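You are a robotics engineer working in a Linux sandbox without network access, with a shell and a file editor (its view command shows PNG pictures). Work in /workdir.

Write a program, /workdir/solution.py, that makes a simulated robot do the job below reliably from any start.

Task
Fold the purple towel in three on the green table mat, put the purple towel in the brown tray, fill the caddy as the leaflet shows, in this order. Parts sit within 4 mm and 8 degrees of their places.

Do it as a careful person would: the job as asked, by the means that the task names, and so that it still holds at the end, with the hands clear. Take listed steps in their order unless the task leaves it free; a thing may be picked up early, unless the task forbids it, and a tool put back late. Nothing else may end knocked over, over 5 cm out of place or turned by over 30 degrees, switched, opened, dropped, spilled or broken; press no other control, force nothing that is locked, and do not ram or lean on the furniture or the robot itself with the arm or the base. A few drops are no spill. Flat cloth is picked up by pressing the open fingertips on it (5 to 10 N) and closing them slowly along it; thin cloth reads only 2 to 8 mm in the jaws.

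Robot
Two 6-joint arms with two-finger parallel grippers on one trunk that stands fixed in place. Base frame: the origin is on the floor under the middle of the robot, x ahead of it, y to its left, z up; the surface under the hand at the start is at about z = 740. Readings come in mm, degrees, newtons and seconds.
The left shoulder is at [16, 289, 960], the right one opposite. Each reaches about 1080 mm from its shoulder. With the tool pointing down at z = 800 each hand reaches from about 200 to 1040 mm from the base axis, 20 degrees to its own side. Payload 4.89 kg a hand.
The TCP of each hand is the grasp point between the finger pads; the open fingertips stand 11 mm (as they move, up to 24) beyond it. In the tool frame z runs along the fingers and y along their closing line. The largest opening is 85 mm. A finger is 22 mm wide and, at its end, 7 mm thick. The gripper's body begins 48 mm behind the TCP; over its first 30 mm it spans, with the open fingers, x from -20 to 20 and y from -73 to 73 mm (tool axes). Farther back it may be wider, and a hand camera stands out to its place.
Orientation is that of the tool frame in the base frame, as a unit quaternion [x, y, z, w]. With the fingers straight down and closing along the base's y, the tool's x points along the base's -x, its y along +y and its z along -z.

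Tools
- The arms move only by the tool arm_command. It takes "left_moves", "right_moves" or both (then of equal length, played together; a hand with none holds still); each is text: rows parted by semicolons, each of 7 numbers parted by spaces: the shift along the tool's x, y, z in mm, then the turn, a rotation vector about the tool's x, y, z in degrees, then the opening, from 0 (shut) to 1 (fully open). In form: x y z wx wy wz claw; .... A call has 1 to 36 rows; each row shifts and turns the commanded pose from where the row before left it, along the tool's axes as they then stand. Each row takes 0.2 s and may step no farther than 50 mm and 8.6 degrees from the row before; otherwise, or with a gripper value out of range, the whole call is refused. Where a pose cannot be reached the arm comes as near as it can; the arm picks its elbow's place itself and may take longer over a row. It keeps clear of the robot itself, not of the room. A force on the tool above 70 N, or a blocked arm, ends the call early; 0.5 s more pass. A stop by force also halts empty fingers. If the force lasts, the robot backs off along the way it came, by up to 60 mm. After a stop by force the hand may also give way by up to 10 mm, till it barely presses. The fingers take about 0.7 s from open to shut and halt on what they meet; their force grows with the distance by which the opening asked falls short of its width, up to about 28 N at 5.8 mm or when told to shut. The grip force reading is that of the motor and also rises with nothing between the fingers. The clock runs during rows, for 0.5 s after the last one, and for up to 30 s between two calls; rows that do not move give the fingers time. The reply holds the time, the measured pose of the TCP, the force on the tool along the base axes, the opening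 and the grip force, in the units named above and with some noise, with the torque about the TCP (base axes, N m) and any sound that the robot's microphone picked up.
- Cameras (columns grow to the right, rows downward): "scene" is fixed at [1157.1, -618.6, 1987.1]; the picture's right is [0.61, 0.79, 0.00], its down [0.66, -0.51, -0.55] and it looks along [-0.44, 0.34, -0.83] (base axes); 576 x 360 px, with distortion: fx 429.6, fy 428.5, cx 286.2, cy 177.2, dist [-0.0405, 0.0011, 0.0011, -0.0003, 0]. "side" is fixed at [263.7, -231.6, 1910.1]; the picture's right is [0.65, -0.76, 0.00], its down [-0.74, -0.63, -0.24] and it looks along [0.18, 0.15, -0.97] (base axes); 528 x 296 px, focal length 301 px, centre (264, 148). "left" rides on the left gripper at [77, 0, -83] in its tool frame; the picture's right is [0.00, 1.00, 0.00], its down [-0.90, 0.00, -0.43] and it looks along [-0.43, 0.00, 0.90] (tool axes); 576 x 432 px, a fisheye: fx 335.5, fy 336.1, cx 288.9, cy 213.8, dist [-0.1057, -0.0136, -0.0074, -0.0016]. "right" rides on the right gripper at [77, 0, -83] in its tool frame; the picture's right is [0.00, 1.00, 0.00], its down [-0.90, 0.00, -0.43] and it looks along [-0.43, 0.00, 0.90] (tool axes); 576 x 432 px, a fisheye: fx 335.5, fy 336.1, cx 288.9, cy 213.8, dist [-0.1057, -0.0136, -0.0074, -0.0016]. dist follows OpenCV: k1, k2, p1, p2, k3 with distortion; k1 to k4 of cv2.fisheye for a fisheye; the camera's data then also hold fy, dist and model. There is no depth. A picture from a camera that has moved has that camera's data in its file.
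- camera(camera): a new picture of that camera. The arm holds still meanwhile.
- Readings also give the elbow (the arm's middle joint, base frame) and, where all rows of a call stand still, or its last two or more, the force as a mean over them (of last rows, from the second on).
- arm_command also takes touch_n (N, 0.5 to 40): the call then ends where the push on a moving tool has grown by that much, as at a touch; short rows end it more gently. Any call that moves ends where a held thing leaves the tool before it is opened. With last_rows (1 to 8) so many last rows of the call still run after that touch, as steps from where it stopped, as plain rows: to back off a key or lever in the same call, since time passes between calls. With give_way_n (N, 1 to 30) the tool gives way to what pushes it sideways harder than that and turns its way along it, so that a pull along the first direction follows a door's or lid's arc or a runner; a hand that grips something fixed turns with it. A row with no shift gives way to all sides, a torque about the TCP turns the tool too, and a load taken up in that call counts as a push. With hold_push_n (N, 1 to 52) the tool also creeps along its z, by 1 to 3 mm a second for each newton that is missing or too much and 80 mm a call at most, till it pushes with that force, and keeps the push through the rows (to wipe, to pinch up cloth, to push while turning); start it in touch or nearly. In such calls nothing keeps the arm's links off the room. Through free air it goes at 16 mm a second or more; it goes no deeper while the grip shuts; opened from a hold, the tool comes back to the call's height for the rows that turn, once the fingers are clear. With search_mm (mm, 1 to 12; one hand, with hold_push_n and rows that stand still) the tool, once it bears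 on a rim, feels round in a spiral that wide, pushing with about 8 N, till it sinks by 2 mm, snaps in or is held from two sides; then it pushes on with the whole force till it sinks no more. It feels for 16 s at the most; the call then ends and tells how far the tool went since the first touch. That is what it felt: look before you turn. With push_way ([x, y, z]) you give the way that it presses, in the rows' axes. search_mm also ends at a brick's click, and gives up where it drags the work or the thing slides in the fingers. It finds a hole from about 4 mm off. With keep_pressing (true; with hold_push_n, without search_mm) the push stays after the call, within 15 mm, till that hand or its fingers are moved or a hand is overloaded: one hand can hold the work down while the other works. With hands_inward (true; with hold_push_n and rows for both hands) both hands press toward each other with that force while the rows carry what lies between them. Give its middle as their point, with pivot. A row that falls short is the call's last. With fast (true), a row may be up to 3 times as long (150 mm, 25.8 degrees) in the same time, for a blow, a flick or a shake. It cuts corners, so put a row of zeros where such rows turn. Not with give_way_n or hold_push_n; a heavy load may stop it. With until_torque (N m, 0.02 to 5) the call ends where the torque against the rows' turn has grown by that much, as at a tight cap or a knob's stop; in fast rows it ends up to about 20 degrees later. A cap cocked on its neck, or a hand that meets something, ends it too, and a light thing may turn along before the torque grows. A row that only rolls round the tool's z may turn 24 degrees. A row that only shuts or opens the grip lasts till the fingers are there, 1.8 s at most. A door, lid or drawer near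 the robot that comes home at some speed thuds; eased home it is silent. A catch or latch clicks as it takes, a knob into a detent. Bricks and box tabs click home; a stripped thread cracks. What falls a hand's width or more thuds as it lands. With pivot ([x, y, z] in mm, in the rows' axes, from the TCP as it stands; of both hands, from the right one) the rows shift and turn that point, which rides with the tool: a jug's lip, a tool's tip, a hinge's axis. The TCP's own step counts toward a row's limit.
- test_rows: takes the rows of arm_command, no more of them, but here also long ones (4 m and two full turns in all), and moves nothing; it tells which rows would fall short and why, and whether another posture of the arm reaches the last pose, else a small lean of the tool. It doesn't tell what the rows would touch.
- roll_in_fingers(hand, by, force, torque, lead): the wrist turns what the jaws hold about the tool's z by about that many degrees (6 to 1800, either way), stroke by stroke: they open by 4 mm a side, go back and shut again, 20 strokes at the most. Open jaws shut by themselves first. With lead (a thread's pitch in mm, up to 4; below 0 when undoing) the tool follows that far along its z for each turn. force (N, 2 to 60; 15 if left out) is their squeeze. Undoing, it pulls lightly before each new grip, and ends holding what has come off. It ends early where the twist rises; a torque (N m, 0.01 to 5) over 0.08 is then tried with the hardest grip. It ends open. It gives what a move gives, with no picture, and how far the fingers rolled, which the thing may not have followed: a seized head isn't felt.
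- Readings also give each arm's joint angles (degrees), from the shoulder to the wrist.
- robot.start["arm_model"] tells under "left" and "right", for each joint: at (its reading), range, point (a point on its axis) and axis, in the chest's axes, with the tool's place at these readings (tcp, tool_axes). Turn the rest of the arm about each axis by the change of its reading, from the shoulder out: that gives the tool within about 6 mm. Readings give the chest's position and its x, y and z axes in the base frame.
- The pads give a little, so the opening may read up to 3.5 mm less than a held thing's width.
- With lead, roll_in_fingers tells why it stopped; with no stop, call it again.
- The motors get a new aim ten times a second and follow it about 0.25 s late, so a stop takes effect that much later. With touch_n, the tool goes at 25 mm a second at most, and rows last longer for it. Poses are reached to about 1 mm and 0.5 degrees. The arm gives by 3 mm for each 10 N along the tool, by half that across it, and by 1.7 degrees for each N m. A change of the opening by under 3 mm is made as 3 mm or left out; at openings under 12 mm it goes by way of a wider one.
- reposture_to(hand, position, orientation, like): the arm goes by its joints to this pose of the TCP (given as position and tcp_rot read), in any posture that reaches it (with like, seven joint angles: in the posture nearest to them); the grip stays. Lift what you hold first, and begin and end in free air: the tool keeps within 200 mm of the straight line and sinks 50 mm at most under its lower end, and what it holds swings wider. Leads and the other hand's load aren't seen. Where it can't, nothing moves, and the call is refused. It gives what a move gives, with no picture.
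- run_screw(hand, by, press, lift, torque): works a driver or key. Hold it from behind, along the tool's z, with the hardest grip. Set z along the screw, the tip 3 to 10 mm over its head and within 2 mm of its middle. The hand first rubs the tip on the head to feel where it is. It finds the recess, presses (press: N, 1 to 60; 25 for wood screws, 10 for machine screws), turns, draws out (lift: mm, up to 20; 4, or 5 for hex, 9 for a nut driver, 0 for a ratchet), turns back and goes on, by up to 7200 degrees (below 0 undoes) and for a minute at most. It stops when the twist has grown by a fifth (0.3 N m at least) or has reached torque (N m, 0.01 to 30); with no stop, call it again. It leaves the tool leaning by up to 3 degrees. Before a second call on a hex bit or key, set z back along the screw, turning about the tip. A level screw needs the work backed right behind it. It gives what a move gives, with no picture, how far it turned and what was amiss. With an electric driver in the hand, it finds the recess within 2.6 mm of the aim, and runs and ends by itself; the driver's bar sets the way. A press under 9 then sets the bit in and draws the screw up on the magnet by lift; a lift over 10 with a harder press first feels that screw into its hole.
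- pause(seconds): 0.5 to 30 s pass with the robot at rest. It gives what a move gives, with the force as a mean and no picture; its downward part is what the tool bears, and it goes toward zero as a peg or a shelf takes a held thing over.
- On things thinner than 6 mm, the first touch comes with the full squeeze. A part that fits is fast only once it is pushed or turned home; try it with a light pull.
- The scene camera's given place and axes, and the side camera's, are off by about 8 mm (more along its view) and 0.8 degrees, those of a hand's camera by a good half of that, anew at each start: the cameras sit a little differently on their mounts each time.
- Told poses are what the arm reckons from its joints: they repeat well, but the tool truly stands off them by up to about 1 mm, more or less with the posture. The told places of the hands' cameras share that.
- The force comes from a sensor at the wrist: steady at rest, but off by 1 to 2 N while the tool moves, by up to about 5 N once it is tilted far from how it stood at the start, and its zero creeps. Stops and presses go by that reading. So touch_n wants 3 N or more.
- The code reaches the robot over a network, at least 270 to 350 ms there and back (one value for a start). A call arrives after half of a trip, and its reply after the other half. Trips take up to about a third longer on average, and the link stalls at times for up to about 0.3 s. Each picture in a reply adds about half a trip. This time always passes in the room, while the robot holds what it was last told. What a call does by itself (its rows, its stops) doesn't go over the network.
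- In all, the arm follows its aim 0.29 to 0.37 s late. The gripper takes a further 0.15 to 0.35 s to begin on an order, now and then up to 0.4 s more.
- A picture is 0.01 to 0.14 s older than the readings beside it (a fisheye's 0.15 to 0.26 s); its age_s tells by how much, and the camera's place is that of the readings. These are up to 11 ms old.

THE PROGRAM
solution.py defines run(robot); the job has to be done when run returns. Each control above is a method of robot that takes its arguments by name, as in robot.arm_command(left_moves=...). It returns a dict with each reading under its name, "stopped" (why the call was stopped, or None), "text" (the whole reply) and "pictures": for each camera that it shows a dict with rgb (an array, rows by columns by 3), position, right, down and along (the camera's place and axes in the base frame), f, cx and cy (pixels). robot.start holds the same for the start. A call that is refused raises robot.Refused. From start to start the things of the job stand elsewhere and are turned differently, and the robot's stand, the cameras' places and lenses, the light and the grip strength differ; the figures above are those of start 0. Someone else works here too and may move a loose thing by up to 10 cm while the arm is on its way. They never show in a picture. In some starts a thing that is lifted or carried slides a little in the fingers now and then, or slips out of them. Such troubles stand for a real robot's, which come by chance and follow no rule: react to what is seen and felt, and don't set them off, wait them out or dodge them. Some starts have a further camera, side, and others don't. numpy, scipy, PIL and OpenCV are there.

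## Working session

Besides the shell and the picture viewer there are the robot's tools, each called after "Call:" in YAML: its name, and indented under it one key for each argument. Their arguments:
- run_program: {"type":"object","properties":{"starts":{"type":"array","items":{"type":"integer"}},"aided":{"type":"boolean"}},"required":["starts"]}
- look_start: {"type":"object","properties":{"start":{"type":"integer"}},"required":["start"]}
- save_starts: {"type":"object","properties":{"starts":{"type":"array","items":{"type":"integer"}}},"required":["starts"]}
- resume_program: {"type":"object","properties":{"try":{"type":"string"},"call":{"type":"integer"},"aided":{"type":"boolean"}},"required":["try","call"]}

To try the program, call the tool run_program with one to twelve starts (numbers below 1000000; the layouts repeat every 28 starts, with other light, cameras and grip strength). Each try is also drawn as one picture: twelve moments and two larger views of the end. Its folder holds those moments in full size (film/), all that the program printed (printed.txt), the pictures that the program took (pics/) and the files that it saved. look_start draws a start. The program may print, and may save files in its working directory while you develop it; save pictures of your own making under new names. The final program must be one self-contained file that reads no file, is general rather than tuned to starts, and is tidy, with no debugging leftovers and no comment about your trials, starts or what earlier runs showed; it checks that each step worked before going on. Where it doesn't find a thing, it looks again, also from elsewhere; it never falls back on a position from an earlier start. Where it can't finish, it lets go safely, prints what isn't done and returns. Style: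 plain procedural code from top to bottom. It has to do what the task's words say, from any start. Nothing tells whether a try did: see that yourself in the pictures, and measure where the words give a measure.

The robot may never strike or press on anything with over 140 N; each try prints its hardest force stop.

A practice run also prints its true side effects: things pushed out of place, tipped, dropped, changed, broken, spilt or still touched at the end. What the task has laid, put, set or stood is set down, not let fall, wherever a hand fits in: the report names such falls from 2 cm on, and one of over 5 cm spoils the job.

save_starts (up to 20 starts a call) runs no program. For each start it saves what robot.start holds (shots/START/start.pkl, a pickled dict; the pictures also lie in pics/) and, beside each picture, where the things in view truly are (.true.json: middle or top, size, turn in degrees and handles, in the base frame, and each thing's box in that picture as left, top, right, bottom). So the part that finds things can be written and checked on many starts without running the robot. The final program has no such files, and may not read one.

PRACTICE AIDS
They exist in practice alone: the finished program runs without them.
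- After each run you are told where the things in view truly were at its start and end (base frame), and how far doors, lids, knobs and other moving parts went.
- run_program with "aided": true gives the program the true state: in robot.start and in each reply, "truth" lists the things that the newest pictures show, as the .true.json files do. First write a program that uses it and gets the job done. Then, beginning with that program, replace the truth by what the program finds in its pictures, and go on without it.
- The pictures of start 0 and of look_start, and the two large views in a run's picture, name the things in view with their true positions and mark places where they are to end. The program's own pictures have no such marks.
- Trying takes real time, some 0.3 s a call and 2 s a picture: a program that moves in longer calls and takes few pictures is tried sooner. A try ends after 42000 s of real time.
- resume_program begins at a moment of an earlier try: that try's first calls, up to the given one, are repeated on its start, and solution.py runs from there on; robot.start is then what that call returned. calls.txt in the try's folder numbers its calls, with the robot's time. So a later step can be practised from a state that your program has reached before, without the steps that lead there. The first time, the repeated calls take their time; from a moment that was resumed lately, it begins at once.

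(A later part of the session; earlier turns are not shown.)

```bash
cd /workdir && cat src/p7_towel.py
```

```text
# ---------------------------------------------------------------- seeing the towel
# The towel is a mask over a grid on the table. Its frame has x away from the robot and y along it to the left.

CELL = 2.0
PLANE = np.dstack(np.meshgrid(np.arange(100, 950, CELL), np.arange(-900, 500, CELL), [TABLE], indexing="ij"))


def square(size):
    return np.ones((int(size / CELL) + 1,) * 2, np.uint8)


def purple_patch(views, height):
    """The largest purple patch at a height over the table, and the points of its rim that are out of sight."""
    purple = np.fmax.reduce([sample(view, "purple", PLANE + height * UP) for view in views])
    mask = cv2.morphologyEx((purple > 0.5).astype(np.uint8), cv2.MORPH_CLOSE, square(8))
    _, labels, stats, _ = cv2.connectedComponentsWithStats(cv2.morphologyEx(mask, cv2.MORPH_OPEN, square(8)))
    patch = (labels == 1 + np.r_[stats[1:, cv2.CC_STAT_AREA], 0].argmax()).astype(np.uint8)
    return patch, PLANE[(cv2.dilate(patch, square(8)) > patch) & np.isnan(purple)]


def cloth():
    return PLANE[state["towel"] > 0]


def towel_frame():
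    """The pose of the smallest rectangle round the towel, and its size along that pose's x and y."""
    centre, _, yaw = cv2.minAreaRect(cloth()[:, :2].astype(np.float32))
    frame = at_height(centre, TABLE), turn(((yaw + 45) % 90 - 45) * UP)
    return frame, np.ptp(placed(inverse(frame), cloth()), axis=0)[:2] + CELL


def see_towel(height=7, target=None):
    """Look down on the towel till all of it has been seen. Returns its frame and size."""
    make_way("right")
    target = towel_frame()[0][0] if target is None else target
    elsewhere, views = iter(grid([430, 680], [-150, -520, 200], [TABLE])), []
    for _ in range(7):
        views += look("right", target, 470, 0, -12)
        patch, unseen = purple_patch(views, height) if views else (np.zeros(1), [])
        if patch.sum() * CELL ** 2 < 15000:
            target = next(elsewhere, target)
        elif len(unseen) > 20:
            target = (unseen.mean(0) + PLANE[patch > 0].mean(0)) / 2
        else:
            state["towel"] = patch
            log_towel()  #DEV
            return towel_frame()
    require(False, "the towel was not found")


def towel_unmoved(hand, height):
    """Whether the cloth round a hand lies as it was last seen."""
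    purple = sample(picture(hand), "purple", PLANE + height * UP)
    inside, near = cv2.erode(state["towel"], square(28)) > 0, cv2.dilate(state["towel"], square(28)) > 0
    changed = ((purple < 0.3) & inside) | ((purple > 0.7) & ~near)
    area = (np.linalg.norm((PLANE[changed] - aim(hand)[0])[:, :2], axis=1) < 115).sum() * CELL ** 2
    log("   changed area", area)  #DEV
    return area < 1300


def corner_holds(frame, side):
    """Where the left and right hand pinch the near and far corner of one end (1 left, -1 right), as rows x, y."""
    x, y, _ = placed(inverse(frame), cloth()).T
    holds = []
    for outward in (-1, 1):
        corner = (1.3 * outward * x + side * y).argmax()
        across = outward * (np.max(outward * x[abs(y - y[corner] + 20 * side) < 10]) - 22)
        holds.append((across, side * (np.max(side * y[abs(x - across) < 4]) - 20)))
    return np.array(holds).T


# ---------------------------------------------------------------- folding

PINCH_OPENING, PINCH_HEIGHT = 34.0, 29.0


def pair(frame, xs, ys, z, lean=0.0):
    """Poses of both hands over the towel; a positive lean tips their tops to the right."""
    return {hand: compose(frame, (np.array([x, y, z]), turn([lean, 0, 0]) @ down()))
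            for hand, x, y in zip(HANDS, xs, np.broadcast_to(ys, 2))}


def together(*pairs, opening=None, rows=1):
    return {hand: [to(*within_reach(hand, *poses[hand]), opening, rows) for poses in pairs] for hand in HANDS}


def both(*waypoints):
    return dict.fromkeys(HANDS, waypoints)


def touch_cloth(frame, xs, ys):
    """Bring both hands' fingertips down to the cloth. True if it still lies there as it was seen."""
    above = {hand: (*pose, PINCH_OPENING) for hand, pose in pair(frame, xs, ys, CLEAR - TABLE).items()}
    if travel(above):
        require(rest_both() and not travel(above), "the hands do not get to the towel")
    if move(together(pair(frame, xs, ys, PINCH_HEIGHT + 25), pair(frame, xs, ys, PINCH_HEIGHT + 22)), 20):
        return False
    stopped = move(together(pair(frame, xs, ys, PINCH_HEIGHT + 1)), 5, touch_n=4)
    return "blocked" not in (stopped or "") and towel_unmoved("right", 5)


def raise_hands(opening=None):
    move({hand: [to(p + 3 * UP, opening=opening, rows=3), to(rows=2), to(*within_reach(hand, at_height(p, CLEAR), R))]
          for hand, (p, R, _) in state["aim"].items()}, 30)
    state["held"] = dict.fromkeys(HANDS)


def clear_of_things(poses, left_out=()):
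    return all(hand_gap(pose, PINCH_OPENING, bodies("board", *left_out)) > 6 for pose in poses.values())


def has_room(frame, xs, ys, left_out=()):
    """Whether both hands can come down on the towel here."""
    low, high = pair(frame, xs, ys, PINCH_HEIGHT), pair(frame, xs, ys, CLEAR - TABLE)
    return min(arm_room(low), arm_room(high)) > 0 and clear_of_things(low, left_out)


def way_in(frame, xs, ys, side, left_out=()):
    """How far in from an end of the towel the hands first have room."""
    way = next((s for s in range(0, 250, 5) if has_room(frame, xs, ys - side * s, left_out)), None)
    require(way is not None, "the hands have no room over the towel")
    return way


def slide_towel(side, distance):
    """Press on the towel as near to one end as the hands can go, and slide it toward that end."""
    for _ in range(3):
        frame = towel_frame()[0]
        xs, ys = corner_holds(frame, side)
        free = [y for y in np.min(side * ys) - 25 + np.arange(distance, -250, -5) if has_room(frame, xs, side * y)]
        require(free, "the hands have no room over the towel")
        first = max(free[0] - distance, free[-1])
        log("SLIDE", side, distance, first, free[0])  #DEV
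        pressed = touch_cloth(frame, xs, side * first)
        if pressed:
            way = side * (free[0] - first) * state["mat"][1][:, 1]
            move({hand: [to(rows=6), to(aim(hand)[0] + way)] for hand in HANDS}, 6, hold_push_n=5)
        raise_hands()
        see_towel()
        if pressed:
            return


def pinch_end(side):
    """Pinch up both corners of one end of the towel. Returns its frame and the holds."""
    for attempt in range(8):
        frame = towel_frame()[0]
        xs, ys = corner_holds(frame, side)
        lacking = way_in(frame, xs, ys, side)
        log("PINCH", side, xs, ys, lacking)  #DEV
        if lacking:
            slide_towel(-side, lacking + 18)
            continue
        if touch_cloth(frame, xs, ys):
            force = 7 + attempt / 2
            if move(both(to(rows=5), to(opening=0, rows=8), to(rows=2)), hold_push_n=force):
                move(both(to(rows=4)), hold_push_n=force)
            if all(2.2 < width(hand) < 16 for hand in HANDS):
                state["held"] = dict.fromkeys(HANDS, "towel")
                return frame, xs, ys
        raise_hands(PINCH_OPENING)
        see_towel()
    require(False, "the towel's corners could not be pinched up")


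def lay_down(frame, xs, ys):
    """Bring a held end down to the mat, spread the pinches and let go."""
    move(together(pair(frame, xs, ys, PINCH_HEIGHT + 25), pair(frame, xs, ys, PINCH_HEIGHT + 4)), 25)
    move(together(pair(frame, xs, ys, PINCH_HEIGHT + 1), opening=45, rows=8), 25)
    raise_hands()


def lay_over(frame, xs, ys, lean):
    """Let go of an end that has been brought over, and stroke its hem flat with the open fingers."""
    onward, z = -np.sign(lean), PINCH_HEIGHT + 17
    move(both(to(opening=25, rows=3), to(rows=2)))
    ends = [pair(frame, xs, ys + stroke * onward, z) for stroke in (60, 45, 30, 15)]
    end = next((poses for poses in ends if clear_of_things(poses)), ends[-1])
    move(together(pair(frame, xs, ys + 10 * onward, z - 2, 0.75 * lean), end, rows=3), 30)
    raise_hands()


def carry_over(side, third):
    """Fold one end over the middle third in an arc; if a corner slips on the way, take the other one back."""
    frame, xs, ys = pinch_end(side)
    landing = ys.max() - 2 * third + 94 if side > 0 else corner_holds(frame, 1)[1] - 8
    lean = side * next((a for a in (30, 25, 20, 15) if arm_room(pair(frame, xs, landing - 20 * side, 40, side * a)) > 0), 10)
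    radius = (landing - ys) / 2
    arc = [pair(frame, xs, ys + radius * (1 - np.cos(np.pi * s)),
                PINCH_HEIGHT + 10 * s + 0.7 * abs(radius.mean()) * np.sin(np.pi * s), lean * s) for s in np.arange(1, 16) / 15]
    log("ARC", side, lean, radius)  #DEV
    swing_over(together(*arc), 30)
    come = np.argmin([np.linalg.norm(poses["right"][0] - aim("right")[0]) for poses in arc])
    if come >= len(arc) - 2:
        move(together(arc[-1]), 30)
        lay_over(frame, xs, landing, lean)
    else:
        move(together(*arc[come::-1]), 25)
        lay_down(frame, xs, ys)


def roomy(frame, xs, y, z):
    """Poses of both hands over the towel, leant or shifted along it as far as the arms need."""
    changes = sorted(itertools.product(range(-40, 41, 5), range(-150, 151, 15)), key=lambda c: abs(c[0]) + abs(c[1]))
    options = (pair(frame, xs, y + shift, z, lean) for lean, shift in changes)
    return next((poses for poses in options if arm_room(poses) > 3), pair(frame, xs, y, z))


def hang_out(side, length):
    """Lift the towel by one end, so that a spoilt fold falls open, and lay it out again in the middle of the mat."""
    frame, xs, ys = pinch_end(side)
    mat, level, end = state["mat"], np.array([-0.5, 0.5]) * np.hypot(np.ptp(xs), np.ptp(ys)), length / 2 - 10
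    steps = [(0, length + 25), (-end, length + 25), (-end, length), *np.linspace((70 - end, length - 60), (end, 67), 5)]
    top, *laying = (roomy(mat, level, side * y, z) for y, z in steps)
    log("HANG", side, length)  #DEV
    if move(together(roomy(frame, xs, ys - 20 * side, 80), top), 20):
        return lay_down(frame, xs, ys)
    if move(together(*laying, rows=4), 20):
        move(together(laying[-1]), 20)
    return lay_down(mat, level, side * end) if has_room(mat, level, side * end) else raise_hands(45)


def squareness(side):
    """How far apart the holds at one end are, less what they lie askew."""
    xs, ys = corner_holds(towel_frame()[0], side)
    return np.ptp(xs) - 0.7 * np.ptp(ys)


def lies_square(shortest, longest):
    """Whether the towel was last seen as a full rectangle of such a length."""
    size = towel_frame()[1]
    log("SQUARE?", shortest, longest, size, len(cloth()) * CELL ** 2 / size.prod())  #DEV
    return shortest < size[1] < longest and size.prod() - len(cloth()) * CELL ** 2 < 17 * size.sum()


def fold_in_three(depth, third):
    """Fold in the left end, then the right one. Whenever the towel lies badly, hang it out by its better end."""
    thirds, used = 3, {1: 0, -1: 0}
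    for _ in range(18):
        length = towel_frame()[1][1]
        thirds = 3 if length > 2.4 * third else thirds
        side = 1 if thirds == 3 else -1
        log("STATE", thirds, length, squareness(1), squareness(-1), depth - 74)  #DEV
        if squareness(side) > depth - 74 and length > thirds * third - 60:
            carry_over(side, third)
            see_towel()
            if thirds == 2 and lies_square(third - 35, third + 38):
                return
            if thirds == 3 and lies_square(2 * third - 65, 2 * third + 28):
                thirds, used = 2, {1: 0, -1: 0}
        else:
            end = max((1, -1), key=lambda s: squareness(s) - 20 * used[s] - 30 * (s == side))
            used[end] += 1
            thirds = 3 if end < 0 else thirds
            hang_out(end, 3 * third if thirds == 3 else 2 * third + 25)
            see_towel()
    require(False, "the towel would not lie folded")


def uncover_towel():
    """Take the parts off the towel and out of the hands' way. If one is missing, look under the towel's end."""
    frame, (depth, length) = towel_frame()
    xs, end = np.array([-1, 1]) * (depth / 2 - 22), length / 2 - 20
    lacking = way_in(frame, xs, end, 1, PARTS)
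    inward = lacking + 18 * (lacking > 0)
    spread = placed(frame, grid(np.arange(-depth / 2, depth / 2, 5), np.arange(-length / 2, length / 2, 5), [5]))
    hands = [gripper_points(pose, PINCH_OPENING) for pose in pair(frame, xs, end - inward, PINCH_HEIGHT).values()]
    clear(np.vstack([spread, *hands]))
    missing = [name for name in PARTS if name not in state["things"]]
    if missing:
        see_towel()
        slide_towel(-1, 100)
        for name in missing:
            search(name, placed(frame, np.array([0, end, 0])))
        clear(np.vstack([spread, *hands]))
        see_towel()
        slide_towel(1, max(95 - inward, 20))


def fold_towel():
    views = [make_view(picture, name if name in HANDS else None) for name, picture in state["reply"]["pictures"].items()]
    glimpsed = PLANE[purple_patch(views, 5)[0] > 0]
    centre = glimpsed.mean(0) if len(glimpsed) else PLANE.mean((0, 1))
    state["table end"] = centre[1] - TABLE_END
    mat, (depth, length) = see_towel(5, centre)
    state["mat"], state["table end"] = mat, mat[0][1] - TABLE_END
    find_tray(placed(mat, np.array([0, -length / 2 - 150, 0])))
    survey(placed(mat, np.array([-20, length / 2 + 115, 0])))
    uncover_towel()
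    see_towel()
    fold_in_three(depth, length / 3)


# ---------------------------------------------------------------- the towel into the tray

def find_tray(centre):
    make_way("right")
    views = look("right", centre, 480, 0, -12)
    if not (views and note("tray", detect(views, "tray", centre, (150, 170)))):
        search("tray", centre)
    p, R = state["things"]["tray"]
    return at_height(p, TABLE), turn(((heading(R[:, 0]) + 90) % 180 - 90) * UP)


def along(frame, end, steps):
    """Poses of the right hand from steps (x, height, tilt) on a frame's x axis, mirrored for the near end (-1).

    The tool tilts less, or leans to the left, where the arm needs it.
    """
    changes = sorted(itertools.product(range(-60, 31, 3), range(0, 31, 3)), key=lambda c: abs(c[0]) + 2 * c[1])
    poses = []
    for x, z, tilt in steps:
        options = (compose(frame, (np.array([end * x, 0, z]), turn([-lean, 0, 0]) @ down(0, end * (tilt + change))))
                   for change, lean in changes)
        poses.append(next((pose for pose in options if arm_room({"right": pose}) > 3), None))
    return poses


def through(poses):
    require(all(poses), "the arm has no room to move the folded towel")
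    return {"right": [to(*pose) for pose in poses]}


LIFTING = ((95, 110, 25), (15, 240, 55), (15, 325, 60))
LAYING = ((-130, 325, 60), (-130, 275, 60), (-95, 235, 55), (42, 100, 20), (87, 73, 10))


def pinch_packet(end, force):
    """Take the folded towel by all its layers, at the middle of one end. Returns a frame behind that hold, or None."""
    frame = towel_frame()[0]
    x, y, _ = placed(inverse(frame), cloth()).T
    hold = np.percentile(end * x, 98) - 30
    frame = placed(frame, np.array([end * (hold - 117), np.median(y[abs(end * x - hold) < 10]), 0])), frame[1]
    above, near, touching = along(frame, end, [(117, z, 0) for z in (CLEAR - TABLE, 75, 24)])
    require(above and not travel({"right": (*above, 85.0)}), "the hand does not get to the folded towel")
    move(through([near]), 20)
    move(through([touching]), 5, touch_n=5)
    if towel_unmoved("right", 15):
        move({"right": [to(rows=4), to(opening=0, rows=14), to(rows=2)]}, hold_push_n=force)
        if width("right") > 10:
            state["held"]["right"] = "towel"
            return frame
    return None


def let_packet_go():
    """Open the fingers along the cloth, which spreads what they had gathered, and raise them."""
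    (p, R, _), gathered = aim("right"), max(width("right"), 11)
    spreading = [to(p + (tip_reach(gathered) - tip_reach(w)) * R[:, 2], opening=w) for w in np.linspace(gathered, 85, 12)]
    move({"right": spreading + [to(rows=2), to(at_height(p, max(CLEAR, p[2])))]}, 30)
    state["held"]["right"] = None


def towel_to_tray():
    for attempt in range(5):
        tray = find_tray(middle("tray"))
        end = 1 if np.hypot(*(tray[0] - state["base"]["right"])[:2]) > 535 else -1
        see_towel(15)
        frame = pinch_packet(end, 8 + attempt)
        laying = along(tray, end, LAYING)
        log("CARRY", end, frame and frame[0], laying[0][1][:, 2])  #DEV
        if frame:
            move(through(along(frame, end, LIFTING) + laying[:1] * 8), 30)
        if frame and width("right") > 5:
            picture("right"); log_towel(False); log("HANGS", placed(inverse(tray), np.array(TRUTH["purple towel"]["own_corners"])).astype(int).tolist() if TRUTH else "")  #DEV
            move(through(laying), 20)
            move(through(along(tray, end, [(117, 45, 0)])), 7)
            move({"right": [to(rows=3)]}, hold_push_n=7)
        let_packet_go()
        see_towel(20, at_height(aim("right")[0] - 100 * end * tray[1][:, 0], TABLE))
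        log("IN TRAY", compose(inverse(tray), towel_frame()[0])[0], placed(inverse(tray), cloth()).min(0), placed(inverse(tray), cloth()).max(0))  #DEV
        if (abs(placed(inverse(tray), cloth())[:, :2]) < (190, 120)).all(1).mean() > 0.9:
            return
    require(False, "the towel does not lie in the tray")
```

```bash
cd /workdir && cat src/p8_run.py src/dev.py dev/build.py dev/x8.py
```

```text
# ---------------------------------------------------------------- the job

def begin(robot):
    start = robot.start
    start = dev_start(robot)  #DEV
    chest, axes = np.array(start["chest position"]), np.array(start["chest axes"])
    state.clear()
    state.update(robot=robot, reply=start, things={}, home=set(), failed={name: [] for name in PARTS})
    state["base"] = {hand: chest + np.array(start["arm_model"][hand]["point"][0]) @ axes for hand in HANDS}
    state["aim"] = {hand: (*measured(hand), min(width(hand), 85.0)) for hand in HANDS}
    state["table end"] = -np.inf
    state["held"] = dict.fromkeys(HANDS)
    state["mount"] = {hand: np.zeros(6) for hand in HANDS}
    state["mount proof"] = dict.fromkeys(HANDS, 0.5)


def run(robot):
    begin(robot)
    steps = {"fold the towel": fold_towel, "put it in the tray": towel_to_tray, "fill the caddy": fill_caddy}
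    try:
        for title in list(steps):
            steps[title]()
            del steps[title]
        print("Done: the towel lies folded in the tray and the caddy is filled.")
    except (RuntimeError, robot.Refused) as trouble:
        print(f"Stopped because {trouble}. Not done: {', '.join(steps)}.")
        log("STOPPED", trouble)  #DEV
        for hand in HANDS:
            if state["held"][hand]:
                let_go(hand)
    rest_both()
    final_report()  #DEV
def log(*a):
    with np.printoptions(precision=1, suppress=True, linewidth=250):
        with open('log.txt', 'a') as f: print(*[round(float(v), 2) if isinstance(v, (float, np.floating)) else v for v in a], file=f)
def log_move(pieces, options, why):
    r = state['reply']
    extra = [l[:150] for l in r['text'].split('\n') if not l.startswith(('left_', 'right_', 'chest', 'time', 'left joints', 'right joints', 'stopped', 'stops so', 'hardest'))]
    log('   t=%.1f' % r['time_s'], *[x for h in pieces for x in (h[0], measured(h)[0], 'e', measured(h)[0] - aim(h)[0], 'F', np.array(r[h + '_wrist_force']), 'w', r[h + '_width'])], options or '', (why or '')[:90], extra or '')
def dev_start(robot):
    s = robot.start
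    if 'left_position' not in s or 'arm_model' not in s:
        s = {**s, **robot.pause(seconds=0.5), 'pictures': s['pictures'], 'arm_model': {'left': {'point': [[60, 420, 0]]}, 'right': {'point': [[60, -420, 0]]}}}
    return s
TRUTH = {}
SHOTS = []
def log_view(reply, view=None, tag=''):
    import pickle
    for t in reply.get('truth', []): TRUTH[t['name']] = t
    SHOTS.append(1)
    pic = dict(next(iter(reply['pictures'].values())))
    pic['png'] = cv2.imencode('.png', pic.pop('rgb')[..., ::-1])[1]
    h = next(iter(reply['pictures']))
    pickle.dump(dict(pic=pic, cam=h, truth=dict(TRUTH), tag=tag, opening=width(h) if h in HANDS else 0, tool=measured(h) if h in HANDS else None, mount=state['mount'].get(h), things=dict(state['things'])), open('v%03d.pkl' % len(SHOTS), 'wb'))
    log('   view', len(SHOTS), h, tag)
NAMES = dict(caddy='white soap caddy', drainer='slatted drainer', soap='pink soap', orange='small orange bottle', green='small green bottle', blue='small blue bottle', board='caddy board', tray='brown tray', box='green linen box')
MID = dict(caddy=11, drainer=8, soap=9.5, orange=36, green=36, blue=36, board=4, tray=14, box=35)
def log_found(name, pose, tag='found'):
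    t = TRUTH.get(NAMES[name])
    if pose is None: return log('   NOT FOUND', name, t and t['centre'])
    c = placed(pose, MID[name] * UP); tilt = angle_between(pose[1][:, 2], UP)
    log('   ' + tag, name, c, 'tilt', tilt, 'yaw', heading(pose[1][:, 0]), *(['ERR', c - t['centre'], 'dtilt', tilt - t['tilt'], 'dyaw', 0 if name in RINGS else (heading(pose[1][:, 0]) - t['yaw'] + 45) % 90 - 45] if t else []))
def final_report():
    if NAMES['caddy'] in TRUTH:
        c = TRUTH[NAMES['caddy']]
        for n in PARTS:
            t = TRUTH[NAMES[n]]; log('FINAL', n, (np.array(t['centre']) - c['centre']) @ turn(c['yaw'] * UP), 'tilt', t['tilt'], c['tilt'], 'yaw', (t['yaw'] - c['yaw'] + 90) % 180 - 90)
def log_towel(seen=True):
    t = TRUTH.get('purple towel')
    if seen:
        f, size = towel_frame(); log('TOWEL seen', f[0][:2], 'yaw', heading(f[1][:, 0]), size, 'fill', len(cloth()) * 4 / size.prod())
    if t: log('TOWEL true', np.array(t['own_corners']).astype(int).tolist(), 'hull', np.array(t['corners'])[:, :2].astype(int).tolist(), t['top_z'], t['lies_open'])
def swing_over(ways, step): return move(ways, step)
def truth_survey(centre):
    for t in state['robot'].start['truth']: TRUTH.setdefault(t['name'], t)
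    for n, N in NAMES.items():
        if N in TRUTH and n != 'tray':
            t = TRUTH[N]; state['things'][n] = (np.array(t['centre']) - MID[n] * UP, turn((t['yaw'] + 90 * (n in ('board', 'box'))) * UP))
def dev_rng():
    return state.setdefault('rng', np.random.default_rng(int(state['robot'].start['pictures']['scene']['position'][0] * 1000) % 100000))
# build.py [final | extra dev file]
import sys,glob,re
final=sys.argv[1:]==['final']
fs=sorted(glob.glob('/workdir/src/p*.py'))
if not final: fs=fs[:1]+['/workdir/src/dev.py']+fs[1:]+['/workdir/dev/%s.py'%a for a in sys.argv[1:]]
t='\n\n\n'.join(open(f).read().strip('\n') for f in fs)+'\n'
if final: t=''.join(l for l in t.splitlines(True) if '#DEV' not in l)
compile(t,'s','exec'); open('/workdir/solution.py','w').write(t); print(len(t.splitlines()),'lines')
def shape():
    t = TRUTH['purple towel']; h = np.array(t['corners']); log('SHAPE', np.sort(np.linalg.norm(h - np.roll(h, 1, 0), axis=1)).astype(int), t['top_z'], t['lies_open'])
def smooth(end, inset, force):
    frame = towel_frame()[0]
    x, y, _ = placed(inverse(frame), cloth()).T
    hold = np.percentile(end * x, 98) - inset
    frame = placed(frame, np.array([0, np.median(y[abs(end * x - hold) < 10]), 0])), frame[1]
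    above, near, touching = along(frame, end, [(hold, z, 0) for z in (CLEAR - TABLE, 85, 45)])
    travel({"right": (*above, 14.0)})
    move(through([near]), 20)
    move(through([touching]), 5, touch_n=5)
    move({"right": [to(rows=4)]}, hold_push_n=force)
    picture("right"); log("PIC")
    (p, R, _), gathered = aim("right"), max(width("right"), 11)
    move({"right": [to(p + (tip_reach(gathered) - tip_reach(w)) * R[:, 2], opening=w) for w in np.linspace(gathered, 85, 12)]})
    picture("right"); log("PIC"); log_towel(False)
    move(through([above]), 30)
def run(robot):
    begin(robot)
    see_towel(20, at_height(aim('right')[0], TABLE)); shape()
    for inset in (35, 35, 90):
        smooth(-1, inset, 6)
        see_towel(20); shape()
```

```bash
cd /workdir && cat src/p3_fit.py src/p4_models.py src/p5_look.py
```

```text
# ---------------------------------------------------------------- fitting a thing's outlines to pictures

def outline(view, pose, corners, solid):
    """Visible points along the outline of a convex piece, and the outward directions in the picture."""
    pixels = project(view, placed(pose, corners))
    hull = cv2.convexHull(pixels.astype(np.float32), returnPoints=False)[:, 0]
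    loop = np.r_[hull, hull[0]]
    run = np.r_[0, np.cumsum(np.linalg.norm(np.diff(corners[loop], axis=0), axis=1))]
    steps = np.arange(1.2, run[-1] - 1, 2.5) + np.array([[0], [-1], [1]])
    points, behind, ahead = np.stack([np.interp(steps, run, axis) for axis in corners[loop].T], -1)
    along = unit(project(view, placed(pose, ahead)) - project(view, placed(pose, behind)))
    nearer = points + 3 * unit(placed(inverse(pose), camera_pose(view)[0]) - points)
    visible = (nearer @ solid[:, :3].T + solid[:, 3]).max(1) > -0.45
    return points[visible], (along[:, ::-1] * (1, -1))[visible]


def find_edges(view, pose, model, reach):
    """For each outline point, the fitting edge in the picture within reach (mm), and how clear it is."""
    found = []
    span = reach * view["f"] / np.linalg.norm(pose[0] - view["position"])
    offsets = np.arange(-int(2 * span) - 8, int(2 * span) + 9) / 2
    for corners, layer, contrast in model["pieces"]:
        points, outward = outline(view, pose, corners, model["solid"])
        pixels = project(view, placed(pose, points))
        lines = pixels[:, None] + offsets[:, None] * outward[:, None]
        rgb, cue = read(view["rgb"], lines), read(view[layer], lines)
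        slope = np.linalg.norm(rgb[:, 7:-3] - rgb[:, 3:-7], axis=-1)
        sharp = slope / (rgb[:, 10:] + rgb[:, :-10] + 40).mean(-1)
        fits = ramp((cue[:, :-10] - cue[:, 10:]) / contrast, 0, 1) if contrast else 0.7
        before, here, after = slope[:, :-2], slope[:, 1:-1], slope[:, 2:]
        clarity = np.nan_to_num((fits * sharp / (sharp + 0.06))[:, 1:-1]) * (here >= before) * (here > after)
        best = np.arange(len(points)), (clarity * np.exp(-0.5 * (offsets[6:-6] / (span + 1)) ** 2)).argmax(1)
        shift = offsets[6:-6] + np.nan_to_num(0.25 * (after - before) / (2 * here - before - after).clip(1e-3))
        found.append(np.c_[points, pixels + shift[best][:, None] * outward, outward, clarity[best],
                           np.isfinite(here[:, here.shape[1] // 2])])
    return np.vstack(found)


def fit(views, model, pose, freedom, reaches=(7, 4, 2, 1.2), tune_mount=False):
    """Refine a pose till the model's outlines lie on the pictures' edges.

    freedom is a 6 x n matrix of the shifts and turns to be expected. With tune_mount the camera's mount is
    corrected too, so that the views agree. Returns the pose and the share of the outline that was found.
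    """
    hand, count = views[0]["hand"], freedom.shape[1]
    values = np.zeros(count + 6 * tune_mount)
    first_mount = state["mount"][hand]

    def apply(values):
        if tune_mount:
            state["mount"][hand] = first_mount + values[count:] * (0.1, 0.1, 0.1, 0.15, 0.15, 0.15)
        change = freedom @ values[:count]
        return pose[0] + change[:3], turn(change[3:]) @ pose[1]

    def misses(values):
        moved = apply(values)
        return np.concatenate([((project(view, placed(moved, e[:, :3])) - e[:, 3:5]) * e[:, 5:7]).sum(1)
                               for view, e in zip(views, edges)])

    for reach in reaches:
        edges = [find_edges(view, apply(values), model, reach) for view in views]
        clarity, seen = np.vstack(edges)[:, 7:].T
        miss = misses(values)
        slopes = np.array([misses(values + 0.01 * step) - miss for step in np.eye(len(values))]).T / 0.01
        change = np.zeros(len(values))
        for scale in np.geomspace(2 * reach, 0.4 + 0.15 * reach, 8):
            weighted = slopes.T * clarity ** 2 / (1 + ((miss + slopes @ change) / scale) ** 2) ** 1.5
            change = -np.linalg.solve(weighted @ slopes + np.eye(len(values)), weighted @ miss + values)
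        values = values + change
    found = (abs(misses(values)) < 1.3) & (clarity > 0.25)
    return apply(values), found.sum() / max(seen.sum(), 0.25 * len(seen))
# ---------------------------------------------------------------- what the things look like
# A model has its origin under its middle. Its pieces are convex outlines, each with the layer that is higher
# inside than outside. A pattern is a resting pose with probes: a layer, the contrast expected between two
# sets of points, and those sets.

LEVEL_POSE = (np.zeros(3), np.eye(3))


def rounded(length, breadth, radius, z):
    arc = circle(radius, z, 16) @ turn(11.25 * UP)
    return arc + np.sign(arc) * (length / 2 - radius, breadth / 2 - radius, 0)


def faces(length, breadth, *heights):
    return grid(*(np.linspace(-size / 2, size / 2, int(size / 6) + 2) for size in (length, breadth)), heights)


def side_probes(layer, contrast, length, breadth, z, inset, outset):
    along, probes = np.linspace(-0.38, 0.38, 7), []
    for sign in (1, -1):
        probes += [(layer, contrast, *(grid([sign * (length / 2 + d)], along * breadth, [z]) for d in (-inset, outset))),
                   (layer, contrast, *(grid(along * length, [sign * (breadth / 2 + d)], [z]) for d in (-inset, outset)))]
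    return probes


def make_model(body, pieces, patterns, yaws, proof, round_body=False):
    solid = ConvexHull(np.vstack([piece[0] for piece in pieces])).equations if round_body else np.eye(1, 4, 3)
    return {"body": body, "pieces": pieces, "patterns": patterns, "yaws": yaws, "solid": solid, "proof": proof}


def bottle_model(colour):
    def tube(*rims):
        return np.vstack([circle(*rim) for rim in rims])

    pieces = [(tube((11.6, 0), (13, 1), (13, 25.5)), TINTS[colour], 0.16),
              (tube((13, 44), (13, 54), (9, 59.5)), TINTS[colour], 0.16), (tube((9, 59.5), (9, 71.5)), "level", 0)]
    standing = [(colour, 0.5, circle(10, z, 8), circle(22, z, 8)) for z in (14, 54)]
    standing.append((colour, 0.4, circle(12, 54, 8), circle(3, 71, 4)))
    lying = [(colour, 0.6, grid(band, [-6, 6], [15]), grid(beside, aside, [15])) for band, beside, aside in
             (([-30, -18], [-30, -18], [-19, 19]), ([16], [16], [-19, 19]), ([-18, 16], [0], [-6, 6]),
              ([16], [32], [0]), ([-30], [-44], [0]))]
    body = tube(*[(13, z, 12) for z in range(0, 57, 7)], (9, 64, 12), (9, 72, 12))
    return make_model(body, pieces, [(LEVEL_POSE, standing), ((np.array([-36, 0, 13.0]), turn([0, 90, 0])), lying)],
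                      range(0, 360, 15), 0.55, round_body=True)


def caddy_model():
    rings = [(RINGS[colour], TINTS[colour]) for colour in RINGS]
    pieces = [(circle(19) + ring, tint, 0.12) for ring, tint in rings]
    pieces.append((grid([-43, 43], [-53, 3], [13]), "level", 0))
    probes = [(tint, 0.16, circle(17, 0, 12) + ring, circle(22.5, 0, 12) + ring) for ring, tint in rings]
    body = np.vstack([faces(140, 116, 13), faces(140, 48, 22) + (0, 34, 0)])
    return make_model(body, pieces, [(LEVEL_POSE, probes)], range(0, 360, 4), 0.5)


def drainer_model():
    gaps = np.arange(-2, 3) * 14.4
    pieces = [(grid([x - 2.2, x + 2.2], [-26, 26], [16]), "level", -0.25) for x in gaps]
    pieces.append((grid([-41, 41], [-26, 26], [16]), "level", 0))
    probes = [("level", 0.45, grid([x + side * 7.2], [-21, -8, 8, 21], [16]), grid([x], [-21, -8, 8, 21], [16]))
              for x in gaps for side in (1, -1)]
    return make_model(faces(82, 52, 0, 16), pieces, [(LEVEL_POSE, probes)], range(0, 180, 6), 0.6)


def soap_model():
    shell = np.vstack([rounded(56 - 2 * inset, 36 - 2 * inset, 5 - inset, z)
                       for inset, rise in ((4.5, 0), (1.5, 1.5), (0, 5)) for z in (rise, 19 - rise)])
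    probes = side_probes("pink", 0.6, 56, 36, 13, 4, 6)
    return make_model(faces(56, 36, 0, 19), [(shell, "pink", 0.3)], [(LEVEL_POSE, probes)], range(0, 180, 10), 0.55)


def holder_model(colour, length, breadth, height):
    shell = np.vstack([rounded(length, breadth, 16, height), rounded(length - 8, breadth - 8, 16, 0)])
    probes = side_probes(colour, 0.6, length, breadth, height / 2, 8, height / 2)
    return make_model(faces(length, breadth, height), [(shell, colour, 0.3)], [(LEVEL_POSE, probes)],
                      range(0, 180, 3), 0.4)


def board_model():
    probes = side_probes("yellowish", -0.16, 299, 169, 8, 6, 4)
    return make_model(faces(310, 180, 8), [(rounded(299, 169, 1, 8), "yellowish", -0.1)], [(LEVEL_POSE, probes)],
                      range(0, 180, 2), 0.4)


RECESS, SOCKET_DEPTH = np.array([0.0, -25.0, 8.5]), 13.0
RINGS = {"blue": np.array([45.0, 34, 22]), "green": np.array([0.0, 34, 22]), "orange": np.array([-45.0, 34, 22])}
TINTS = {"blue": "bluish", "green": "greenish", "orange": "yellowish"}
MODELS = {"caddy": caddy_model(), "drainer": drainer_model(), "soap": soap_model(),
          **{colour: bottle_model(colour) for colour in RINGS},
          "tray": holder_model("brown", 375, 235, 28), "box": holder_model("mat", 200, 140, 70), "board": board_model()}


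# ---------------------------------------------------------------- finding things in pictures

def match(views, probes, yaws, centre, reach):
    """The few places and yaws within reach of a centre where the probes fit the views best."""
    cell = 2.0
    margin = int(max(np.linalg.norm(points[:, :2], axis=1).max() for probe in probes for points in probe[2:]) / cell) + 2
    xs, ys = (np.arange(-int(r / cell) - margin, int(r / cell) + margin + 1) * cell for r in reach)
    plane = centre + np.dstack([*np.meshgrid(xs, ys, indexing="ij"), np.zeros((len(xs), len(ys)))])
    nx, ny = len(xs) - 2 * margin, len(ys) - 2 * margin
    scores = np.zeros((len(yaws), nx, ny), np.float32)
    for view in views:
        wanted = {(probe[0], points[0, 2]) for probe in probes for points in probe[2:]}
        maps = {(layer, z): sample(view, layer, plane + z * UP) for layer, z in wanted}
        for score, yaw in zip(scores, yaws):
            R, product = turn(yaw * UP), 1
            for layer, contrast, *sets in probes:
                high, low = (sum(maps[layer, points[0, 2]][i:i + nx, j:j + ny]
                                 for i, j, _ in (points @ R.T / cell + margin).round().astype(int)) / len(points)
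                             for points in sets)
                product = product * cv2.patchNaNs((high - low) / contrast, 0.16).clip(0.08, 1.3)
            fitness = product ** (1 / len(probes))
            score += 0.3 * fitness + 0.7 * cv2.dilate(fitness, np.ones((3, 3)))
    best, places = scores.max(0), []
    for _ in range(4):
        i, j = np.unravel_index(best.argmax(), best.shape)
        if best[i, j] > max(0.2 * len(views), 0.6 * scores.max()):
            pose = plane[i + margin, j + margin], turn(yaws[scores[:, i, j].argmax()] * UP)
            places.append((pose, best[i, j] / scores.max()))
        best[max(i - 4, 0):i + 5, max(j - 4, 0):j + 5] = 0
    return places


def detect(views, name, centre, reach, guess=None):
    """The pose of a thing that lies within reach of a centre, or None."""
    model, loose = MODELS[name], name in PARTS + ("caddy",)
    freedom = np.diag([6, 6, 5, 6, 6, 8] if loose else [9, 9, 0.1, 0.1, 0.1, 3])
    starts = [(compose(place, rest), score) for rest, probes in model["patterns"]
              for place, score in match(views, probes, model["yaws"], at_height(centre, TABLE + 6 * loose), reach)]
    fits = [(*fit(views, model, pose, freedom, (14, 7, 4, 2, 1.2)[loose:]), score)
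            for pose, score in starts + [(guess, 0.95)] * bool(guess)]
    log("   detect", name, [(round(float(f[1]), 2), round(float(f[2]), 2)) for f in fits])  #DEV
    state["last"] = fits  #DEV
    pose, share, _ = max(fits, key=lambda result: result[1] + 0.3 * result[2], default=(None, 0, 0))
    if pose:
        pose = pose[0] + max(0, TABLE - placed(pose, model["body"])[:, 2].min()) * UP, pose[1]
    log_found(name, pose if share > model["proof"] else None)  #DEV
    return pose if share > model["proof"] else None


def calibrate(hand, picture):
    """Correct the told place of a hand's camera by where it sees its own open fingertips."""
    view, (p, R), half = make_view(picture, hand, blank=False), measured(hand), width(hand) / 2
    profile = [(11, -2), (11, 9.4), (10, 10.4), (-10, 10.4), (-11, 9.4), (-11, -15)]
    pads = [np.array([(x, side * y, z) for x, z in profile for y in (half, half + 6.5)]) for side in (1, -1)]
    model = {"pieces": [(pad, "level", -0.4) for pad in pads], "solid": np.array([[-0.5, 0, 0.86, 6.6]])}
    points, outward = map(np.vstack, zip(*(outline(view, (p, R), pad, model["solid"]) for pad in pads)))
    axes = camera_pose(view)[1]
    shifts = grid(range(-12, 13), range(-12, 13), range(-20, 21, 2)) @ axes.T
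    pixels = project(view, placed((p, R), points) + shifts[:, None])
    contrast = read(view["level"], pixels + 3 * outward) - read(view["level"], pixels - 3 * outward)
    shift = shifts[contrast.clip(-0.5, 0.8).mean(1).argmax()]
    (seen, _), share = fit([view], model, (p + shift, R), np.eye(6, 3) * 3, (1.5, 0.8, 0.5))
    if share > state["mount proof"][hand]:
        state["mount proof"][hand] = share
        state["mount"][hand] = state["mount"][hand] + np.r_[(p - seen) @ axes, 0, 0, 0]
    log("calibrate", hand, share, state["mount"][hand])  #DEV
# ---------------------------------------------------------------- looking

def picture(hand):
    reply = state["robot"].camera(camera=hand)
    if width(hand) > 84 and state["mount proof"][hand] < 0.79:
        calibrate(hand, reply["pictures"][hand])
    log_view(reply)  #DEV
    return make_view(reply["pictures"][hand], hand)


def look(hand, target, distance, yaw, tilt):
    """Picture a target from about this distance, yaw and tilt. Returns a list of that view, or an empty one."""
    changes = sorted(itertools.product(range(-90, 91, 15), range(-40, 41, 10)), key=lambda c: abs(c[0]) + 2 * abs(c[1]))
    for yaw_change, tilt_change in changes:
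        R = down(yaw + yaw_change, tilt + tilt_change)
        sight = R @ unit(np.array([-0.22, 0, 1]))
        p = target - distance * sight - R @ (77, 0, -83)
        goal = {hand: (p + sight * max(0, CLEAR - p[2]) / sight[2], R, 85.0)}
        if -46 < tilt + tilt_change < 36 and arm_room({**state["aim"], **goal}) > 5 and plan_travel(goal, CLEAR):
            travel(goal)
            return [picture(hand)]
    return []


def middle(name):
    return placed(state["things"][name], MODELS[name]["body"].mean(0))


def note(name, pose):
    """Remember where a thing was found, if it was."""
    if pose:
        state["things"][name] = pose
    return bool(pose)


def track(views, name, reach=130):
    """Find a thing again, about where it was last seen."""
    return bool(views) and note(name, detect(views, name, middle(name), (reach, reach), state["things"][name]))


def overview(centre):
    make_way("left")
    return [view for shift, yaw, tilt in (((0, 20, 0), -90, -12), ((-50, 0, 0), 0, -20), ((0, -20, 0), 80, -8))
            for view in look("left", centre + shift, 400, yaw, tilt)]


def search(name, centre):
    """Look for a thing about a place, then farther and farther from it, with either hand."""
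    for shift in ((0, 0, 0), (-60, -250, 0), (-60, 200, 0), (0, -500, 0), (0, 450, 0)):
        target = at_height(centre, TABLE) + shift
        hand = min(HANDS, key=lambda h: abs(target[1] + 100 - state["base"][h][1]))
        make_way(hand)
        views = []
        for yaw in (-70, 70, 0):
            views += look(hand, target, 400, yaw, -28)
            if len(views) > (name in PARTS) and note(name, detect(views, name, target, (300, 260))):
                return
    require(False, f"the {TITLES.get(name, name)} was not found")


def caddy_views():
    make_way("left")
    yaws = sorted((-80, 40), key=lambda yaw: abs(yaw - heading(-aim("left")[1][:, 0])))
    return [view for yaw in yaws for view in look("left", middle("caddy"), 240, yaw, 5)]


def survey(centre):
    """Find the caddy, true up the left camera on its rings, and find the parts and what stands near them."""
    views = overview(centre)
    if not any(note("caddy", detect([view], "caddy", centre, (300, 260))) for view in views):
        search("caddy", centre)
    close = caddy_views()
    state["mount proof"]["left"] = 1.0
    note("caddy", fit(close + views, MODELS["caddy"], state["things"]["caddy"], np.eye(6) * 8, tune_mount=True)[0])
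    log("mount", state["mount"]["left"].round(2).tolist()); log_found("caddy", state["things"]["caddy"])  #DEV
    for name in PARTS + ("board",):
        note(name, detect(views, name, centre, (300, 260)))
    if "board" not in state["things"]:
        search("board", centre)
    beyond = at_height(middle("board"), TABLE) + (60, 190, 0)
    views = look("left", beyond, 400, -90, -12)
    note("box", views and detect(views, "box", beyond, (220, 90)))
    for name in PARTS:
        if name not in state["things"]:
            note(name, views and detect(views, name, beyond, (300, 160)))
```

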